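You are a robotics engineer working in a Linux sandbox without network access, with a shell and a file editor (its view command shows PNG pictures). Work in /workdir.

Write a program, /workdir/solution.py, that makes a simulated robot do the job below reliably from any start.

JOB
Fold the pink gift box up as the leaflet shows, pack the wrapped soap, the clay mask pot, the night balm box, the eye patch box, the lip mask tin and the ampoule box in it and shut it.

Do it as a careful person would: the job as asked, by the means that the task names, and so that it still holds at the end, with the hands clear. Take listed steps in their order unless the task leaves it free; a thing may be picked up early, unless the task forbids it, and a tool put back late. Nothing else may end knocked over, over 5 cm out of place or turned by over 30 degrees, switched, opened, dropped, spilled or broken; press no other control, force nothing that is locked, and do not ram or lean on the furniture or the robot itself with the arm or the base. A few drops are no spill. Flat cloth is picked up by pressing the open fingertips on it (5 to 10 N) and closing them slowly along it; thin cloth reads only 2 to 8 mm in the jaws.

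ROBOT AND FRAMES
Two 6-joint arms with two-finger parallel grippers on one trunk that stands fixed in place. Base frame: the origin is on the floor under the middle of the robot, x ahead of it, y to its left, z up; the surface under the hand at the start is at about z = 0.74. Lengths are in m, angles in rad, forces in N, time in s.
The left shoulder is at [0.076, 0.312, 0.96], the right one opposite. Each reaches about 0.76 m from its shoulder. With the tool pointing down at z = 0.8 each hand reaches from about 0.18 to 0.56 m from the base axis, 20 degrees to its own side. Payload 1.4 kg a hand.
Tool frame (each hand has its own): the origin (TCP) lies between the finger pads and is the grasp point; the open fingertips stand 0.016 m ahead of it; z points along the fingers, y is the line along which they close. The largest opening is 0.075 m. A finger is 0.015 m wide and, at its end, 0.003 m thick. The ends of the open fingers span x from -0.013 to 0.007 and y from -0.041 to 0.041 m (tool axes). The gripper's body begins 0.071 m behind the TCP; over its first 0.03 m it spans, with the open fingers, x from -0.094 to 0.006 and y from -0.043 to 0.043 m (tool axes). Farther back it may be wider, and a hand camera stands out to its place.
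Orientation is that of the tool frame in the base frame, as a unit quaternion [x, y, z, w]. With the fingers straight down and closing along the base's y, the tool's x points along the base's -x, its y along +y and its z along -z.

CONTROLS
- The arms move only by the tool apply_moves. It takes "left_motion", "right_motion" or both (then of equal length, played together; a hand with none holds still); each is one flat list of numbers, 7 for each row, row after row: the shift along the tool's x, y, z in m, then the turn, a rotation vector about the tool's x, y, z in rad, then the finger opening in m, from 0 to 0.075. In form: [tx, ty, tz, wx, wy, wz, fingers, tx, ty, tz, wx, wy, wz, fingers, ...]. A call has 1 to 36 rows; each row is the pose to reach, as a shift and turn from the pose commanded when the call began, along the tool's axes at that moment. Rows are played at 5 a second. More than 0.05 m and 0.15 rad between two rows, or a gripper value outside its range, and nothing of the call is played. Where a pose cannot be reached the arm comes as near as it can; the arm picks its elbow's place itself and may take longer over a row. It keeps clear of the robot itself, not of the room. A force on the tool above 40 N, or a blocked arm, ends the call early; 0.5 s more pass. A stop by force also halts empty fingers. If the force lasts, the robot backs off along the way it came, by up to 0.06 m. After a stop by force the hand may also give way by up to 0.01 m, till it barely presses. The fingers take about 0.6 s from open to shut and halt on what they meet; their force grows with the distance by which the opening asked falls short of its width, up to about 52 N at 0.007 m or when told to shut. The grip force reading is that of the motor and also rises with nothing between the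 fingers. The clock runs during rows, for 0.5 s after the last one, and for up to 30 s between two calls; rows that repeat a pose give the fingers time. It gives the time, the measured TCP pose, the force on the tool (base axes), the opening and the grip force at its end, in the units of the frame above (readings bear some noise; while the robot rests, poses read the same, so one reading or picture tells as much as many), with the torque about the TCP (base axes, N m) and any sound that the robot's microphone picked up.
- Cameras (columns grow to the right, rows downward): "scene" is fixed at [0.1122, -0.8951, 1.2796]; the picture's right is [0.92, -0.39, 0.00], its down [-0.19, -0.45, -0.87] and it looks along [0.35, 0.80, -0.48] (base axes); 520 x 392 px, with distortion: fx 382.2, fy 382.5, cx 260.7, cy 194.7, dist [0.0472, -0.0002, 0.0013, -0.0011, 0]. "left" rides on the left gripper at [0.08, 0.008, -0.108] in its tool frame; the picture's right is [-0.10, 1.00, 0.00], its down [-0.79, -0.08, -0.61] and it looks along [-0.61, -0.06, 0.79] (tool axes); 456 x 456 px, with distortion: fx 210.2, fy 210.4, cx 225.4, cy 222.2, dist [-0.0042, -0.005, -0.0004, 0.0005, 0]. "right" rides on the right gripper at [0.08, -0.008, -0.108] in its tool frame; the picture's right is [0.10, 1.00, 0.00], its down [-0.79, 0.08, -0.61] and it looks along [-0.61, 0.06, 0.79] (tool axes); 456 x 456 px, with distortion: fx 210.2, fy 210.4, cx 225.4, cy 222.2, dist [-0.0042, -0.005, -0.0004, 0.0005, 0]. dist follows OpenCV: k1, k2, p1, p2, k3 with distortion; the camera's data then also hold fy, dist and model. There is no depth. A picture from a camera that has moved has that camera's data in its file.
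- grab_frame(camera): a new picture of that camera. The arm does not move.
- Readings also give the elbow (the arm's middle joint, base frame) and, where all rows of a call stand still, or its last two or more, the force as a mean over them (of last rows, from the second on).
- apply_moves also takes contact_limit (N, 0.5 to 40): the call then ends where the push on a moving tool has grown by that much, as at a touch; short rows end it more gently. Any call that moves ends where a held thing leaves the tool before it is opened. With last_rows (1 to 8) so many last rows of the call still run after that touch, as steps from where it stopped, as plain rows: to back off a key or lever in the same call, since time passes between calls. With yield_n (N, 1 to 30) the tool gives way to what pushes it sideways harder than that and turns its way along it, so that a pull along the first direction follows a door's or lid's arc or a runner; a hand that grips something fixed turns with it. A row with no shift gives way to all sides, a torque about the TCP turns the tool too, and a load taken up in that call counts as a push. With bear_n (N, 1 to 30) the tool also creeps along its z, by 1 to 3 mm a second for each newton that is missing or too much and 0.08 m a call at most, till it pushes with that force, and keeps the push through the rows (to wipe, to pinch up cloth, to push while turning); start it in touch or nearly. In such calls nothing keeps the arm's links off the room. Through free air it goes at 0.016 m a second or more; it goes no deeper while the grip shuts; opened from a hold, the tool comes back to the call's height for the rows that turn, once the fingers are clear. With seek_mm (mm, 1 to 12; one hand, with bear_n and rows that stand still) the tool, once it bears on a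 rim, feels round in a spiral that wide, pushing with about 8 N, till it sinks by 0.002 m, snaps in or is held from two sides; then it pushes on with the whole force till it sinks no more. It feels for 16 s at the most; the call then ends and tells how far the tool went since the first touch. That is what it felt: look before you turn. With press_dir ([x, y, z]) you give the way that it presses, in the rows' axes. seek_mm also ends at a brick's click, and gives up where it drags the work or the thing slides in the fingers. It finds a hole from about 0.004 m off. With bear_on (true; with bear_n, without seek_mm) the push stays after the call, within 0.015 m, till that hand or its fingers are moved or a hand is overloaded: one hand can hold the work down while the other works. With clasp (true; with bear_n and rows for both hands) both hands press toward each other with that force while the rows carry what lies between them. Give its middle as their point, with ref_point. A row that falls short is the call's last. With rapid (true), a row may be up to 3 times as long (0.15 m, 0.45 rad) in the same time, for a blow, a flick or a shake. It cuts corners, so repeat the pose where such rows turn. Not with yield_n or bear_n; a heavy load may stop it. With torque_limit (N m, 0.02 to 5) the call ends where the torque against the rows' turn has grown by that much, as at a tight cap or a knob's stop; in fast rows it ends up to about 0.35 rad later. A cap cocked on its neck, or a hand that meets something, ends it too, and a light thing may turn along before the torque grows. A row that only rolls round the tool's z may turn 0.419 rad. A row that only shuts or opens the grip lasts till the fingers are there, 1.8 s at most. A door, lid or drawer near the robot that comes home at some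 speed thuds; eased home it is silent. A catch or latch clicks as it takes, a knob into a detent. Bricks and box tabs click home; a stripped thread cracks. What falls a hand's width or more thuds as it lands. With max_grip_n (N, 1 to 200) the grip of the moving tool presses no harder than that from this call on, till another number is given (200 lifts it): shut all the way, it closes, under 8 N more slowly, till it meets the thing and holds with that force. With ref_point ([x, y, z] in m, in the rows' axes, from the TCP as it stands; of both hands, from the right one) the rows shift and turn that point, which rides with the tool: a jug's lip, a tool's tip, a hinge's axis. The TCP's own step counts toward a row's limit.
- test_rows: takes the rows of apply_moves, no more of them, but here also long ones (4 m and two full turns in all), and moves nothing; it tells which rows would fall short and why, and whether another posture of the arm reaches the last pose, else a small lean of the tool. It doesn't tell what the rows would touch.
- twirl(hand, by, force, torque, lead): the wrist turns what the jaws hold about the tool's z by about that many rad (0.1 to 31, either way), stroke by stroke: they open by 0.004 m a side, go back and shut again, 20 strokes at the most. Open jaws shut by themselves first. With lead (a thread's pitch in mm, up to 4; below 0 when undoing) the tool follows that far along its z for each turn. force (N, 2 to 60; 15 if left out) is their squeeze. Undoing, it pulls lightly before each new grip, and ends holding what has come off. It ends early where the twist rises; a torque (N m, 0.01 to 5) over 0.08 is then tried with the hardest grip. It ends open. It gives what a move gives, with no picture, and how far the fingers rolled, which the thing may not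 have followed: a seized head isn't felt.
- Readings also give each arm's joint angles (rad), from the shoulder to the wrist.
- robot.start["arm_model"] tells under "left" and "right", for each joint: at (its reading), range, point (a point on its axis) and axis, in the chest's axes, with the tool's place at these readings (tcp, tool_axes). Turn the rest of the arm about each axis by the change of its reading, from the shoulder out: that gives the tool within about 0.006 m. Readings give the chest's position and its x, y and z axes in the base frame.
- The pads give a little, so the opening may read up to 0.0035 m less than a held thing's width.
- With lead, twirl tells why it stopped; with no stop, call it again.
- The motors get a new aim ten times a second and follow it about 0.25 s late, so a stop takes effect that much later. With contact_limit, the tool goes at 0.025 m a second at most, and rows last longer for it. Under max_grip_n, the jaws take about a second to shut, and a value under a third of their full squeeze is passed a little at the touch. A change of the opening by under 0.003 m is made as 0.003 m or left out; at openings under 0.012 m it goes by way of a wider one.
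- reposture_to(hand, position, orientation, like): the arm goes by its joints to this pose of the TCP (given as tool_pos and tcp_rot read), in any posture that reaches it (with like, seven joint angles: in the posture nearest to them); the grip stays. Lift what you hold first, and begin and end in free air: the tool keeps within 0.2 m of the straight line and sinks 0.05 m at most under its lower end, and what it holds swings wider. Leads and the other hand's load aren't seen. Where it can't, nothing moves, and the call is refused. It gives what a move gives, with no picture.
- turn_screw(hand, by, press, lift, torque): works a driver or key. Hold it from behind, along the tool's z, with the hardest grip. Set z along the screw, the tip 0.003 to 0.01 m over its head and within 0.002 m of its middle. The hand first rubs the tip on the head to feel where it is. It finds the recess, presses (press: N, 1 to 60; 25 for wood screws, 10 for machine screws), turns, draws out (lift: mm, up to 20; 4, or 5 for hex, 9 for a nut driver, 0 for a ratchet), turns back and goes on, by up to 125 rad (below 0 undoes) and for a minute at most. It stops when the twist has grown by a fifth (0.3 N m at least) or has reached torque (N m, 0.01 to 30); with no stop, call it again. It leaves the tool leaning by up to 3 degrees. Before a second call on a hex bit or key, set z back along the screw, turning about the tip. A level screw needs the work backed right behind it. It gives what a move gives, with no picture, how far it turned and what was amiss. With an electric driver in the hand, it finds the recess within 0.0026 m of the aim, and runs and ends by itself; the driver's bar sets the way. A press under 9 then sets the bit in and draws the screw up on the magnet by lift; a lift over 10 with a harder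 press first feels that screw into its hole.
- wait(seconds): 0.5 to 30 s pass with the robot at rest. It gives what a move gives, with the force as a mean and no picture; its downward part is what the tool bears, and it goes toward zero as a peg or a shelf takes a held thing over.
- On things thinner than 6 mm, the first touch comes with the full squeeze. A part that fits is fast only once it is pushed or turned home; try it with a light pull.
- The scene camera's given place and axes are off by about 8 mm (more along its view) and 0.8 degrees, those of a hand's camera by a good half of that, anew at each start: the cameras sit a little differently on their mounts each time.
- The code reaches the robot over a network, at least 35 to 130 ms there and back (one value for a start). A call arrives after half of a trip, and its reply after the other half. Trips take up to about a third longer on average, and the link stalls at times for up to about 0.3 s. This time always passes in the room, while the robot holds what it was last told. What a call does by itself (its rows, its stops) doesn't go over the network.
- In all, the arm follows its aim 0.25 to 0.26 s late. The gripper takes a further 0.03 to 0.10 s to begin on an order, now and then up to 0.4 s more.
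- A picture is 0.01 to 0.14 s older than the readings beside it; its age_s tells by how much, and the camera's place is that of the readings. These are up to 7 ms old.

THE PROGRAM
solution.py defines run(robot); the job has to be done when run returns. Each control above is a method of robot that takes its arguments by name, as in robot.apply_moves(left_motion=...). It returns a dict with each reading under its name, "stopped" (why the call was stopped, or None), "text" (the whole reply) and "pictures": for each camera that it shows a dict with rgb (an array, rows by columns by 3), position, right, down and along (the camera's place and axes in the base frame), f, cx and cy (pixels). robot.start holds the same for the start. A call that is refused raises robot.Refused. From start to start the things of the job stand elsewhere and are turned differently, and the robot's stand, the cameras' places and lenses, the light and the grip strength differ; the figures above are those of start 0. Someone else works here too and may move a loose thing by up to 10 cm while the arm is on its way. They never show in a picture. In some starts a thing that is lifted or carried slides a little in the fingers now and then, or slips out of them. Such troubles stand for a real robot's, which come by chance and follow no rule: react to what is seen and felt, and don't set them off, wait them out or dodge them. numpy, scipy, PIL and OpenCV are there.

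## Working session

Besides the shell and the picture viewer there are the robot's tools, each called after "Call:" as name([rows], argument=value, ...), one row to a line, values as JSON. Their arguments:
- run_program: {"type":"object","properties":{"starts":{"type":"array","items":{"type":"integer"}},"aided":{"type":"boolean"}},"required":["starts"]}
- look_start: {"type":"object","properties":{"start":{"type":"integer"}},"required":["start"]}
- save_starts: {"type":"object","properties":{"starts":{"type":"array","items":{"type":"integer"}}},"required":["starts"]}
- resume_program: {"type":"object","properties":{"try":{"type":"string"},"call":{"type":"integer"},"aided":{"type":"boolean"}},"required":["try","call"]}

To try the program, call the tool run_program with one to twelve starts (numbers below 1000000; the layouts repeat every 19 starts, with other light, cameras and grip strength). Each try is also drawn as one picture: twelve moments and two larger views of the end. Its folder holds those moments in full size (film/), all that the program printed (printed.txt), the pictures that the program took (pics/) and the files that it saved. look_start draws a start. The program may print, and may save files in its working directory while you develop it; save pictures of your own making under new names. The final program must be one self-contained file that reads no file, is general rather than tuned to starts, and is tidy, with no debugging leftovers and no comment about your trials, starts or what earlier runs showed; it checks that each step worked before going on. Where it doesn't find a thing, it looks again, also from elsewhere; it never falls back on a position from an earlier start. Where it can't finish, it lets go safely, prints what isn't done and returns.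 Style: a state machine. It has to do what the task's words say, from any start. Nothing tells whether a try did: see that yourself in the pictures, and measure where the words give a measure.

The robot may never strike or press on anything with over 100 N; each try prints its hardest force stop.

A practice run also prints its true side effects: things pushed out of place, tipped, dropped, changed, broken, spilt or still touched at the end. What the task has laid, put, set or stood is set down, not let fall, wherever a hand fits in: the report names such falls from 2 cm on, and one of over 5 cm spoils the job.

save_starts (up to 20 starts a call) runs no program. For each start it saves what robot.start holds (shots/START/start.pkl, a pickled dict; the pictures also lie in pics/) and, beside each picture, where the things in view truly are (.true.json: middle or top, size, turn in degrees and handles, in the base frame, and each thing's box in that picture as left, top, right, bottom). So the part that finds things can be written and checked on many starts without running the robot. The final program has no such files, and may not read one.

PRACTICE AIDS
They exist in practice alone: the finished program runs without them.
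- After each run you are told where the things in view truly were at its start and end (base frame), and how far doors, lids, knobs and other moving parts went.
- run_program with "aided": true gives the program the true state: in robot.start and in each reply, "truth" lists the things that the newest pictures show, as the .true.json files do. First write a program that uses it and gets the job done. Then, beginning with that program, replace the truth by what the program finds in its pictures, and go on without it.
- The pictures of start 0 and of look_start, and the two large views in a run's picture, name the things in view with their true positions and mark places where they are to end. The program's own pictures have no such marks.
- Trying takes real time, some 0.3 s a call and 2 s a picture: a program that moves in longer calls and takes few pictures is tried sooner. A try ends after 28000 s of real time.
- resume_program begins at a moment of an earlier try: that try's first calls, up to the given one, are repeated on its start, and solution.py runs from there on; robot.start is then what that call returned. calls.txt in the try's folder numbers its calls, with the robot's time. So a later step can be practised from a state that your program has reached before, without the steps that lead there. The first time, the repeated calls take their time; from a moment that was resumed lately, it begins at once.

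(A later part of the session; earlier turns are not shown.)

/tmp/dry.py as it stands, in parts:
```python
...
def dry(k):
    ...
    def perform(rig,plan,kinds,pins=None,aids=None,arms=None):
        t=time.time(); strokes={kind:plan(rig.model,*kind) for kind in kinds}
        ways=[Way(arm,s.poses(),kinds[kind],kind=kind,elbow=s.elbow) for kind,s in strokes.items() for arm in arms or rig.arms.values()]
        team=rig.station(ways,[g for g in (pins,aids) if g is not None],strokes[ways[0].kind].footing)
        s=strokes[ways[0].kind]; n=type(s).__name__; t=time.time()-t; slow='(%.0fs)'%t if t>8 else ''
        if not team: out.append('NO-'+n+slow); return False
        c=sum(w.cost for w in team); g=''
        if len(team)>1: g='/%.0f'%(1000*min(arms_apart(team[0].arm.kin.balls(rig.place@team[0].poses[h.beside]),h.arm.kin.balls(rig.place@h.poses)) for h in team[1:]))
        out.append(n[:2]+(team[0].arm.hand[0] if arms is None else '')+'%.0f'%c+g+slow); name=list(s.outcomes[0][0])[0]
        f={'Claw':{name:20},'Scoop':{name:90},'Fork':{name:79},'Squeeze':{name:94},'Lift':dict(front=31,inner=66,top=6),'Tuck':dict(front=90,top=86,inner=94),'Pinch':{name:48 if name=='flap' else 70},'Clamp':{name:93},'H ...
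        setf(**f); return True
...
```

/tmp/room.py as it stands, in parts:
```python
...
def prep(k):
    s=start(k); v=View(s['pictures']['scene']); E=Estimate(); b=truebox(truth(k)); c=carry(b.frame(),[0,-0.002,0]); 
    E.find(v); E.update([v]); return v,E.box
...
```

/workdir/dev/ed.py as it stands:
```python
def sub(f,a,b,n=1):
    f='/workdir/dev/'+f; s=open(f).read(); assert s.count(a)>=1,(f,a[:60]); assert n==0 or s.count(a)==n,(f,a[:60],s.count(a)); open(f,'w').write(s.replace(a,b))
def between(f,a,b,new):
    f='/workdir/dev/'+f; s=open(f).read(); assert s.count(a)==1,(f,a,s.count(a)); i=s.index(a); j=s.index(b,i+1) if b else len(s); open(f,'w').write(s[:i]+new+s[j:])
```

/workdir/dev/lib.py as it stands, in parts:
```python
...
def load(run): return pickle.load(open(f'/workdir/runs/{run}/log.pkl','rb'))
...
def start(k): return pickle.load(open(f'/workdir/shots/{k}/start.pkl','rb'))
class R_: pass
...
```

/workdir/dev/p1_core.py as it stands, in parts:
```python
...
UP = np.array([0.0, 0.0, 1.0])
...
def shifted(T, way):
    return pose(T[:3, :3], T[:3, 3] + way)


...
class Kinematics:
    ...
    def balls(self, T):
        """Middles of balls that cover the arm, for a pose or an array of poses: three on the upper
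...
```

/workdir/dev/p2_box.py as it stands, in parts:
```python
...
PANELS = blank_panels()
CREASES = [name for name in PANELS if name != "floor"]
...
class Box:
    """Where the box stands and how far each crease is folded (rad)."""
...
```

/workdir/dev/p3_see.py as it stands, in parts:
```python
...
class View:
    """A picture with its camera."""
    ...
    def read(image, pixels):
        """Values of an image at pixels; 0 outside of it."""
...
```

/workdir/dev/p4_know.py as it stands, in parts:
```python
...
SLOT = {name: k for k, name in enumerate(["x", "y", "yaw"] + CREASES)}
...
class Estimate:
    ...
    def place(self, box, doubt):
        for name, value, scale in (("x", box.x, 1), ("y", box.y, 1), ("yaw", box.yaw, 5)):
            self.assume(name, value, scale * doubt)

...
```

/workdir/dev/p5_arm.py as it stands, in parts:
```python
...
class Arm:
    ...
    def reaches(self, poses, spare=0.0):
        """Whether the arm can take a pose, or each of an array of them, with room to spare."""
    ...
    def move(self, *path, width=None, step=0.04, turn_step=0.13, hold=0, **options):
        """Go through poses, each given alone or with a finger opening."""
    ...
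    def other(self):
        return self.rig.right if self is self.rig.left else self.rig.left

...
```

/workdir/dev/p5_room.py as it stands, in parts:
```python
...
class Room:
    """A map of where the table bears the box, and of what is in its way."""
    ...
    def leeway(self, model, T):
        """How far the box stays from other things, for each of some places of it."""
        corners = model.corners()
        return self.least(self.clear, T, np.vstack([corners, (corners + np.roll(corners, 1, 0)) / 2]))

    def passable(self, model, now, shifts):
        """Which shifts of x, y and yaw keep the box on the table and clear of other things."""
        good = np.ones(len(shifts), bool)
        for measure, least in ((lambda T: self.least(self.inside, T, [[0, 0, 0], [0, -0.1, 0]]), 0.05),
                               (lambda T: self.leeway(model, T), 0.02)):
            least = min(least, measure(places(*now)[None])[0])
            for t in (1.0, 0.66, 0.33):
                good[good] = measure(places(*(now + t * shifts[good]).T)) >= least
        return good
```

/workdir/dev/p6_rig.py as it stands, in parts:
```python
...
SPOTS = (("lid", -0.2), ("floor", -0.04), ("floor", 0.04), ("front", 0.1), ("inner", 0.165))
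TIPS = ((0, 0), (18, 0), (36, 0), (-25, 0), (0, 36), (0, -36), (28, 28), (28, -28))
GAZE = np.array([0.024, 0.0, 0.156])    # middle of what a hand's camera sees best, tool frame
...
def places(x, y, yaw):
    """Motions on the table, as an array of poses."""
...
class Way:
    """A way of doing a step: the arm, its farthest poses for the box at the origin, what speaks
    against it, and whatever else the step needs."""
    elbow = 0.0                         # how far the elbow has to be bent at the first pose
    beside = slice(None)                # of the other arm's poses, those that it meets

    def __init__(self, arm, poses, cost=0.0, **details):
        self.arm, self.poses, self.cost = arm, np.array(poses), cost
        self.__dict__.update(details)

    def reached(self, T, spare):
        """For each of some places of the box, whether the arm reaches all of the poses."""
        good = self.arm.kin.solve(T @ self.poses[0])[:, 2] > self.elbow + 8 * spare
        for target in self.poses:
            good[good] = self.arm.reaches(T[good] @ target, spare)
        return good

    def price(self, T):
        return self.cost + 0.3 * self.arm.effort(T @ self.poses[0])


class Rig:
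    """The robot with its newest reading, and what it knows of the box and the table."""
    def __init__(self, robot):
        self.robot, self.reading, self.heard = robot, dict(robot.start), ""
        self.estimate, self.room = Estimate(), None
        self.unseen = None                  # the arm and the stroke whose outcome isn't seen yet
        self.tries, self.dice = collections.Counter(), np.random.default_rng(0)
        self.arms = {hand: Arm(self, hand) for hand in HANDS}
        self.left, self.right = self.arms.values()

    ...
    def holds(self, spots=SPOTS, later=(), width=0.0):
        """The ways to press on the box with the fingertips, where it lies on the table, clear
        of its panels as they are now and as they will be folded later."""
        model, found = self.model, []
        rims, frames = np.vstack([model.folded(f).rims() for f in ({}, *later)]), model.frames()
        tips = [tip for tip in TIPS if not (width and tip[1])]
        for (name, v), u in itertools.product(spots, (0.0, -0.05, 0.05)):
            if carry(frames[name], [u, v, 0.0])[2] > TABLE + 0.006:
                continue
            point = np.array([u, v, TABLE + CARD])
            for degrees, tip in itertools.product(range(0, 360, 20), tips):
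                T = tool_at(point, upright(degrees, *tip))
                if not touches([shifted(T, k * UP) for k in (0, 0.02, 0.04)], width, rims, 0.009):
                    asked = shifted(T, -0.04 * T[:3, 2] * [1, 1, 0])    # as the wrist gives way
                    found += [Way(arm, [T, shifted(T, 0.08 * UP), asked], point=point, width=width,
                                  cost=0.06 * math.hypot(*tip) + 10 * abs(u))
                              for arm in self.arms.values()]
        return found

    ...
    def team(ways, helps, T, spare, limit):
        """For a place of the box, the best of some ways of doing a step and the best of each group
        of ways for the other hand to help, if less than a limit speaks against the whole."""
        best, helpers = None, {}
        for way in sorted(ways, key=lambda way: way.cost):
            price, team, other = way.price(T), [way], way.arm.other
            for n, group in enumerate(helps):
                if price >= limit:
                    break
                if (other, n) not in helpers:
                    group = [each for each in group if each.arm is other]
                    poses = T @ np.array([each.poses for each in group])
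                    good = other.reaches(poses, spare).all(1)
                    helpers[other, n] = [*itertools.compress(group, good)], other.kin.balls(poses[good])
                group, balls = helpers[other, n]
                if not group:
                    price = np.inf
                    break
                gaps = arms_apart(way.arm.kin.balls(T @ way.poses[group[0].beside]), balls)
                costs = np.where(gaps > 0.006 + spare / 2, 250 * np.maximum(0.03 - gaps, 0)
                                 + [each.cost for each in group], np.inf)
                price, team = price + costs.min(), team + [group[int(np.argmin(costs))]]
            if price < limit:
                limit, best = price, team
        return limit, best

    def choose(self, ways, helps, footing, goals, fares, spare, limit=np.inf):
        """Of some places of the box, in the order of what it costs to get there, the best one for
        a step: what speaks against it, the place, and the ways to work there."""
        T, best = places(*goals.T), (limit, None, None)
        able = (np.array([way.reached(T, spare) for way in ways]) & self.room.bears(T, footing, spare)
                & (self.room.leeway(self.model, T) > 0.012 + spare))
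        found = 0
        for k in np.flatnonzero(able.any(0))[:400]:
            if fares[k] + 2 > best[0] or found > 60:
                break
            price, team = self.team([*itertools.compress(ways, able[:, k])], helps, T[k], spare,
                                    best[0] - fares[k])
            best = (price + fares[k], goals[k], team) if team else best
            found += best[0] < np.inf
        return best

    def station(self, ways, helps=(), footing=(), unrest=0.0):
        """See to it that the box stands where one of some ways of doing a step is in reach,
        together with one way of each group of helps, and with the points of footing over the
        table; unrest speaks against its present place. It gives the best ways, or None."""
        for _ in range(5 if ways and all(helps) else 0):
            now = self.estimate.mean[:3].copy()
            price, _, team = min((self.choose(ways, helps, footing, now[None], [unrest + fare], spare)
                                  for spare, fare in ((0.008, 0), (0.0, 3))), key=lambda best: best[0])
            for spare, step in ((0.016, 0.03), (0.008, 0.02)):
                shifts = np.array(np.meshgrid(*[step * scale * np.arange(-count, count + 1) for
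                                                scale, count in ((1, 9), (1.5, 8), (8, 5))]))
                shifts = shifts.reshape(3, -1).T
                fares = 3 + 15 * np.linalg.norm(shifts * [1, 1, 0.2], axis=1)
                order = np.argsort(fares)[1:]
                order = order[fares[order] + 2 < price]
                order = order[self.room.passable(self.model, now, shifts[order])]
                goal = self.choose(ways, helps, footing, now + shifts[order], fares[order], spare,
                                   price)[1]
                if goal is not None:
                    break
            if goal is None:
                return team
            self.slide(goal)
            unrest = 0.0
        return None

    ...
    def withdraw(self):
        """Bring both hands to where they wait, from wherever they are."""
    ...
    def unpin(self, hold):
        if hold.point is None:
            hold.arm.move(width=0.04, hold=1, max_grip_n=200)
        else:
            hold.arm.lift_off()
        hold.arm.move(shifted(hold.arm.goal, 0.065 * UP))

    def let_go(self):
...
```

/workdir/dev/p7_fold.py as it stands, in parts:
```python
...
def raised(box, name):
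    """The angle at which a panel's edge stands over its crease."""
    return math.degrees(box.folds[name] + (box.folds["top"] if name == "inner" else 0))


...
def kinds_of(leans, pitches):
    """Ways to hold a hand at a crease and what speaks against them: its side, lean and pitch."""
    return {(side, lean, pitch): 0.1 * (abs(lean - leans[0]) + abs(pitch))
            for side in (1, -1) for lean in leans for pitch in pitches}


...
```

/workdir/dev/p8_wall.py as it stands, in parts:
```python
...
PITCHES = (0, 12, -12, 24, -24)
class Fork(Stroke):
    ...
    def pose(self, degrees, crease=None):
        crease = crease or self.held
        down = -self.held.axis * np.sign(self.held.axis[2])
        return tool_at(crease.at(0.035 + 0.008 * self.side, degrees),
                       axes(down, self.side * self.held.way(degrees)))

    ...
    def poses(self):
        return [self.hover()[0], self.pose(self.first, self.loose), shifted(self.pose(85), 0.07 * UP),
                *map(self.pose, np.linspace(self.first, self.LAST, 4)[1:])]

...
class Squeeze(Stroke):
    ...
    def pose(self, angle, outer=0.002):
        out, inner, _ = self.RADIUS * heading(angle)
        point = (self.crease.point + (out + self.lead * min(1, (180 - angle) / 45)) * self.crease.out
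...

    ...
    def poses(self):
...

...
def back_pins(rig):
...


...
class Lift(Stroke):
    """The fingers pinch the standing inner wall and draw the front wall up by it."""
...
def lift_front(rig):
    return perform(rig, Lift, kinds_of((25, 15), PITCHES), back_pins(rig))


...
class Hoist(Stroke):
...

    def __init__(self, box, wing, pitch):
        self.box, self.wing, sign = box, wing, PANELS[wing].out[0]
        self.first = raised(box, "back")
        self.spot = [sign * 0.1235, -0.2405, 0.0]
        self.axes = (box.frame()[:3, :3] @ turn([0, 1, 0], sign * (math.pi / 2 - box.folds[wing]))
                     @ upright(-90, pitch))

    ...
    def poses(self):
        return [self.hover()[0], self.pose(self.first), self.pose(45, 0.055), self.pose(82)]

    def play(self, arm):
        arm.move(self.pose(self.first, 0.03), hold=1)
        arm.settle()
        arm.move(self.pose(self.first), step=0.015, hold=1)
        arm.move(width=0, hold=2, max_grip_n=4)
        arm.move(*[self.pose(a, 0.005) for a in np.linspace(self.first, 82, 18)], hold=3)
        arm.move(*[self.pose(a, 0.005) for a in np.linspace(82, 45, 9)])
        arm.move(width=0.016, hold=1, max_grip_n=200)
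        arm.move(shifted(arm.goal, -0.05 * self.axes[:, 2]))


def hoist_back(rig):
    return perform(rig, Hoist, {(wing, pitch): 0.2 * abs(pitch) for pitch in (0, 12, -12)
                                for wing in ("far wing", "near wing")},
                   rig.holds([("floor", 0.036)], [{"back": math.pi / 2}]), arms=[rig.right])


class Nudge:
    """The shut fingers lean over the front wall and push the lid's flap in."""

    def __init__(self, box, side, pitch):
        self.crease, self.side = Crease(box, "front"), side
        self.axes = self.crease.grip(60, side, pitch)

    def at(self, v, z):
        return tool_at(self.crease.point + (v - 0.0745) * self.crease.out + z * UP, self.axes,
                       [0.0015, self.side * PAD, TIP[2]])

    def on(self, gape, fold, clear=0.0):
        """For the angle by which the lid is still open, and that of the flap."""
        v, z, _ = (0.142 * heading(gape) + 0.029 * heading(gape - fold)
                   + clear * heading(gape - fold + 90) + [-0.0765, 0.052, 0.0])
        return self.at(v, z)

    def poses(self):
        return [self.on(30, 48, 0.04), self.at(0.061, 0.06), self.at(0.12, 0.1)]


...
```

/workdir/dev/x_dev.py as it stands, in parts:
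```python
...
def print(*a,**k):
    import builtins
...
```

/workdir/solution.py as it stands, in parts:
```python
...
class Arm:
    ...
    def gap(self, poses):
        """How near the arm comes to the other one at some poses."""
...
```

```bash
cd /workdir; python3 - <<'EOF'
exec(open('/workdir/dev/ed.py').read())
sub('p6_rig.py','''    beside = slice(None)                # of the other arm's poses, those that it meets
''','''    own = beside = slice(None)          # the poses of its own and of the other arm that meet
''')
sub('p6_rig.py','''                                  cost=0.06 * math.hypot(*tip) + 10 * abs(u))''','''                                  cost=0.06 * math.hypot(*tip) + 10 * abs(u), own=slice(0, 3, 2))''')
between('p6_rig.py','''                    group = [each for each in group if each.arm is other]''','''                group, balls = helpers''','''                    poses = T @ np.array([each.poses for each in group])
                    good = np.array([each.arm is other for each in group])
                    good[good] = other.reaches(poses[good], spare).all(1)
                    helpers[other, n] = ([*itertools.compress(group, good)],
                                         other.kin.balls(poses[good, group[0].own]))
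''')
sub('p6_rig.py','''        hold.arm.move(shifted(hold.arm.goal, 0.065 * UP))
''','''        over = shifted(hold.arm.goal, 0.065 * UP)
        if hold.arm.gap([over]) > 0.008:
            hold.arm.move(over)
        else:
            self.withdraw()
''')
sub('p6_rig.py','TIPS = ((0, 0), (18, 0), (36, 0), (-25, 0), (0, 36), (0, -36), (28, 28), (28, -28))','TIPS = ((0, 0), (18, 0), (34, 0), (-20, 0), (0, 18), (0, -18), (0, 34), (0, -34), (25, 25), (25, -25))')
sub('p8_wall.py','def __init__(self, box, wing, pitch):\n        self.box, self.wing, sign = box, wing, PANELS[wing].out[0]\n        self.first = raised(box, "back")','def __init__(self, box, wing, pitch, last):\n        self.box, self.wing, sign = box, wing, PANELS[wing].out[0]\n        self.first, self.last = raised(box, "back"), last')
sub('p8_wall.py','self.pose(45, 0.055), self.pose(82)]','self.pose(40, 0.055), self.pose(self.last)]')
sub('p8_wall.py','np.linspace(self.first, 82, 18)','np.linspace(self.first, self.last, 18)')
sub('p8_wall.py','np.linspace(82, 45, 9)','np.linspace(self.last, 40, 9)')
between('p8_wall.py','def hoist_back(','class Nudge','''def hoist_back(rig):
    return perform(rig, Hoist, {(wing, pitch, last): 0.1 * abs(pitch) + 0.25 * (82 - last)
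                                for wing in ("far wing", "near wing") for pitch in (0, 12, -12, 22)
                                for last in (82, 72, 62)},
                   rig.holds([("floor", 0.02), ("floor", 0.04)], [{"back": math.radians(78)}]),
                   arms=[rig.right])


''')
EOF
sed -i 's/h.arm.kin.balls(rig.place@h.poses))/h.arm.kin.balls(rig.place@h.poses[h.own]))/' /tmp/dry.py
export OMP_NUM_THREADS=1; (timeout 550 python3 /tmp/dry.py "range(0,19,2)" > /tmp/o1 2>&1 &) ; timeout 550 python3 /tmp/dry.py "range(1,19,2)" > /tmp/o2 2>&1; sleep 15; cat /tmp/o1 /tmp/o2 | awk '{n=gsub(/>/,">"); m=split($0,a,"|"); printf "%s %s slides %d %s |%s|%s|%s\n",$1,$2,n,($0~/NO-/?"NO":""),a[5],a[6],a[7]}'; grep -h NO- /tmp/o1 /tmp/o2 | cut -c1-330
```

```text
0 42,-21,4 slides 6  | >36,-15,4 Ho1/30 | Sh2/56 | 5s
2 38,-12,-28 slides 8  | >33,-11,13 Ho1/34 | Sh2/56 | 6s
4 37,-28,-15 slides 9  | >35,-16,3 Ho1/30 | Sh2/56 | 6s
6 36,-22,1 slides 10  | >37,-9,15 Ho1/35 | Sh2/56 | 5s
8 49,-12,-22 slides 9  | >49,-3,-50 Ho3/36 | >43,-3,-9 Sh0/55 | 5s
10 44,-23,-14 slides 11  | >44,-9,-14 Ho3/31 | Sh2/55 | 6s
12 40,-15,-7 slides 9  | Ho3/35 | Sh2/55 | 6s
14 40,-10,1 slides 8  | Ho3/30 | Sh0/55 | 6s
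16 39,-26,-21 slides 8  | Ho3/21 | >33,-14,2 Sh0/55 | 6s
18 32,-25,4 slides 7  | >38,-15,4 Ho1/30 | Sh2/56 | 5s
1 41,-15,0 slides 9  | Ho6/31 | Sh3/56 | 6s
3 39,-29,19 slides 1 NO |||
5 44,-20,-4 slides 8  | Ho4/33 | >44,-6,-9 Sh0/55 | 6s
7 45,-31,5 slides 9  | >33,-12,9 Ho1/31 | Sh2/56 | 6s
9 40,-28,-6 slides 7  | >35,-14,8 Ho1/33 | Sh2/56 | 6s
11 41,-21,13 slides 7  | >44,-12,-1 Ho3/29 | Sh2/56 | 6s
13 45,-23,-14 slides 6  | Ho3/31 | >39,-10,-14 Sh0/55 | 6s
15 50,-22,-5 slides 8  | Ho6/37 | Sh3/56 | 6s
17 42,-18,0 slides 8  | Ho2/21 | >31,-14,5 Sh0/55 | 6s
3 39,-29,19 Cl0 Scr2/37 Cl0 Scr2/31 | >42,-24,6 For3/25 For4/41 For2/33 Sqr0/65 For1/40 Sqr0/31 | Cl6 Scl3/36 NO-Lift TROUBLE 4s
```

```bash
cd /workdir; cat > /tmp/b.py <<'EOF'
exec(open('/workdir/dev/lib.py').read())
PREP=pickle.load(open('/tmp/prep.pkl','rb')); k=3
r=R_(); r.start=start(k); rig=Rig(r); E=rig.estimate
pic,T,b=PREP[k]; v=View(pic); v.pose=T; E.place(Box(*b),0.001); rig.room=Room(v,rig.box)
E.mean[:3]=[.42,-.24,np.radians(6)]
for n in CREASES: E.mean[SLOT[n]]=np.radians(90 if n in('near','far','inner') or 'ear' in n.split() else 0)
kinds=kinds_of((25,15),PITCHES); ways=[Way(a,Lift(rig.model,*kd).poses(),kinds[kd]) for kd in kinds for a in rig.arms.values()]; pins=back_pins(rig); print(len(pins))
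now=E.mean[:3].copy()
for y in np.arange(-.06,-.33,-.03):
    o=''
    for a in (-10,6,20):
        for x in np.arange(.30,.47,.02):
            g=np.array([x,y,np.radians(a)]); T=places(*g)[None]
            able=[w for w in ways if w.reached(T,0.008)[0]]
            o+='.' if not able else 'x' if not rig.team(able,[pins],T[0],0.008,np.inf)[1] else 'L' if rig.room.leeway(rig.model,T)[0]<0.02 else 'O' if rig.room.passable(rig.model,now,(g-now)[None])[0] else 'p'
        o+='  '
    print('%.2f'%y,o)
print(rig.room.leeway(rig.model,places(*now)[None]))
EOF
python3 /tmp/b.py
```

```text
140
-0.06 LLLLLLLLL  xxLLLLLLL  LLLLLLLLL  
-0.09 LLLLLLLLL  xxxLLLLLL  LxLLLLLLx  
-0.12 xLLLLLLLx  xxxLLLLxx  xxxLLLLLx  
-0.15 xLLLLLxxx  xxxLLxxxx  xxxLLxxxx  
-0.18 xxLOxxxxx  xxxxxxxxx  xxxxxxxxx  
-0.21 xxxxxxxxx  xxxxxxxxx  xxxxxxxxx  
-0.24 xxxxxxxxx  xxxxxxxxx  xxxxxxxxx  
-0.27 xxxxxxxxx  xxxxxxxxx  xxxxxxxxx  
-0.30 xxxxxxxxx  xxxxxxxxx  xxxxxxxxx  
-0.33 xxxxxxxxx  xxxxxxxxx  xxxxxxxxx  
[0.047]
```

```bash
cd /workdir; python3 - <<'EOF'
exec(open('/workdir/dev/ed.py').read())
sub('p6_rig.py','((0.016, 0.03), (0.008, 0.02))','((0.016, 0.03), (0.008, 0.02), (0.003, 0.013))')
sub('p6_rig.py','> 0.012 + spare))','> 0.008 + spare))')
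sub('p5_room.py','self.leeway(model, T), 0.02))','self.leeway(model, T), 0.014))')
sub('p8_wall.py','perform(rig, Lift, kinds_of((25, 15), PITCHES), back_pins(rig))','perform(rig, Lift, kinds_of((25, 15, 6), PITCHES), back_pins(rig))')
sub('p7_fold.py','0.1 * (abs(lean - leans[0]) + abs(pitch))','0.2 * abs(lean - leans[0]) + 0.1 * abs(pitch)')
EOF
timeout 550 python3 /tmp/dry.py "[3]"; cat > /tmp/e.py <<'EOF'
MAXT=1700; MAXFAIL=5
EOF
dev/y.sh < /tmp/e.py
```

```text
3 39,-29,19 Cl0 Scr2/37 Cl0 Scr3/31 | >42,-24,6 For3/25 For4/41 For2/33 Sqr0/65 For1/40 Sqr0/31 | Cl6 Scl3/36 >36,-20,-8 Lil7/42 >42,-20,-8 Tul5/28 | Cl0 >33,-20,33 Pi3 Cl0 >33,-15,19 Cl0 >31,-18,1 Pi0 Cl0 Cl0 Pi0 | >33,-12,10 Ho1/32 | Sh2/56 | 6s
```

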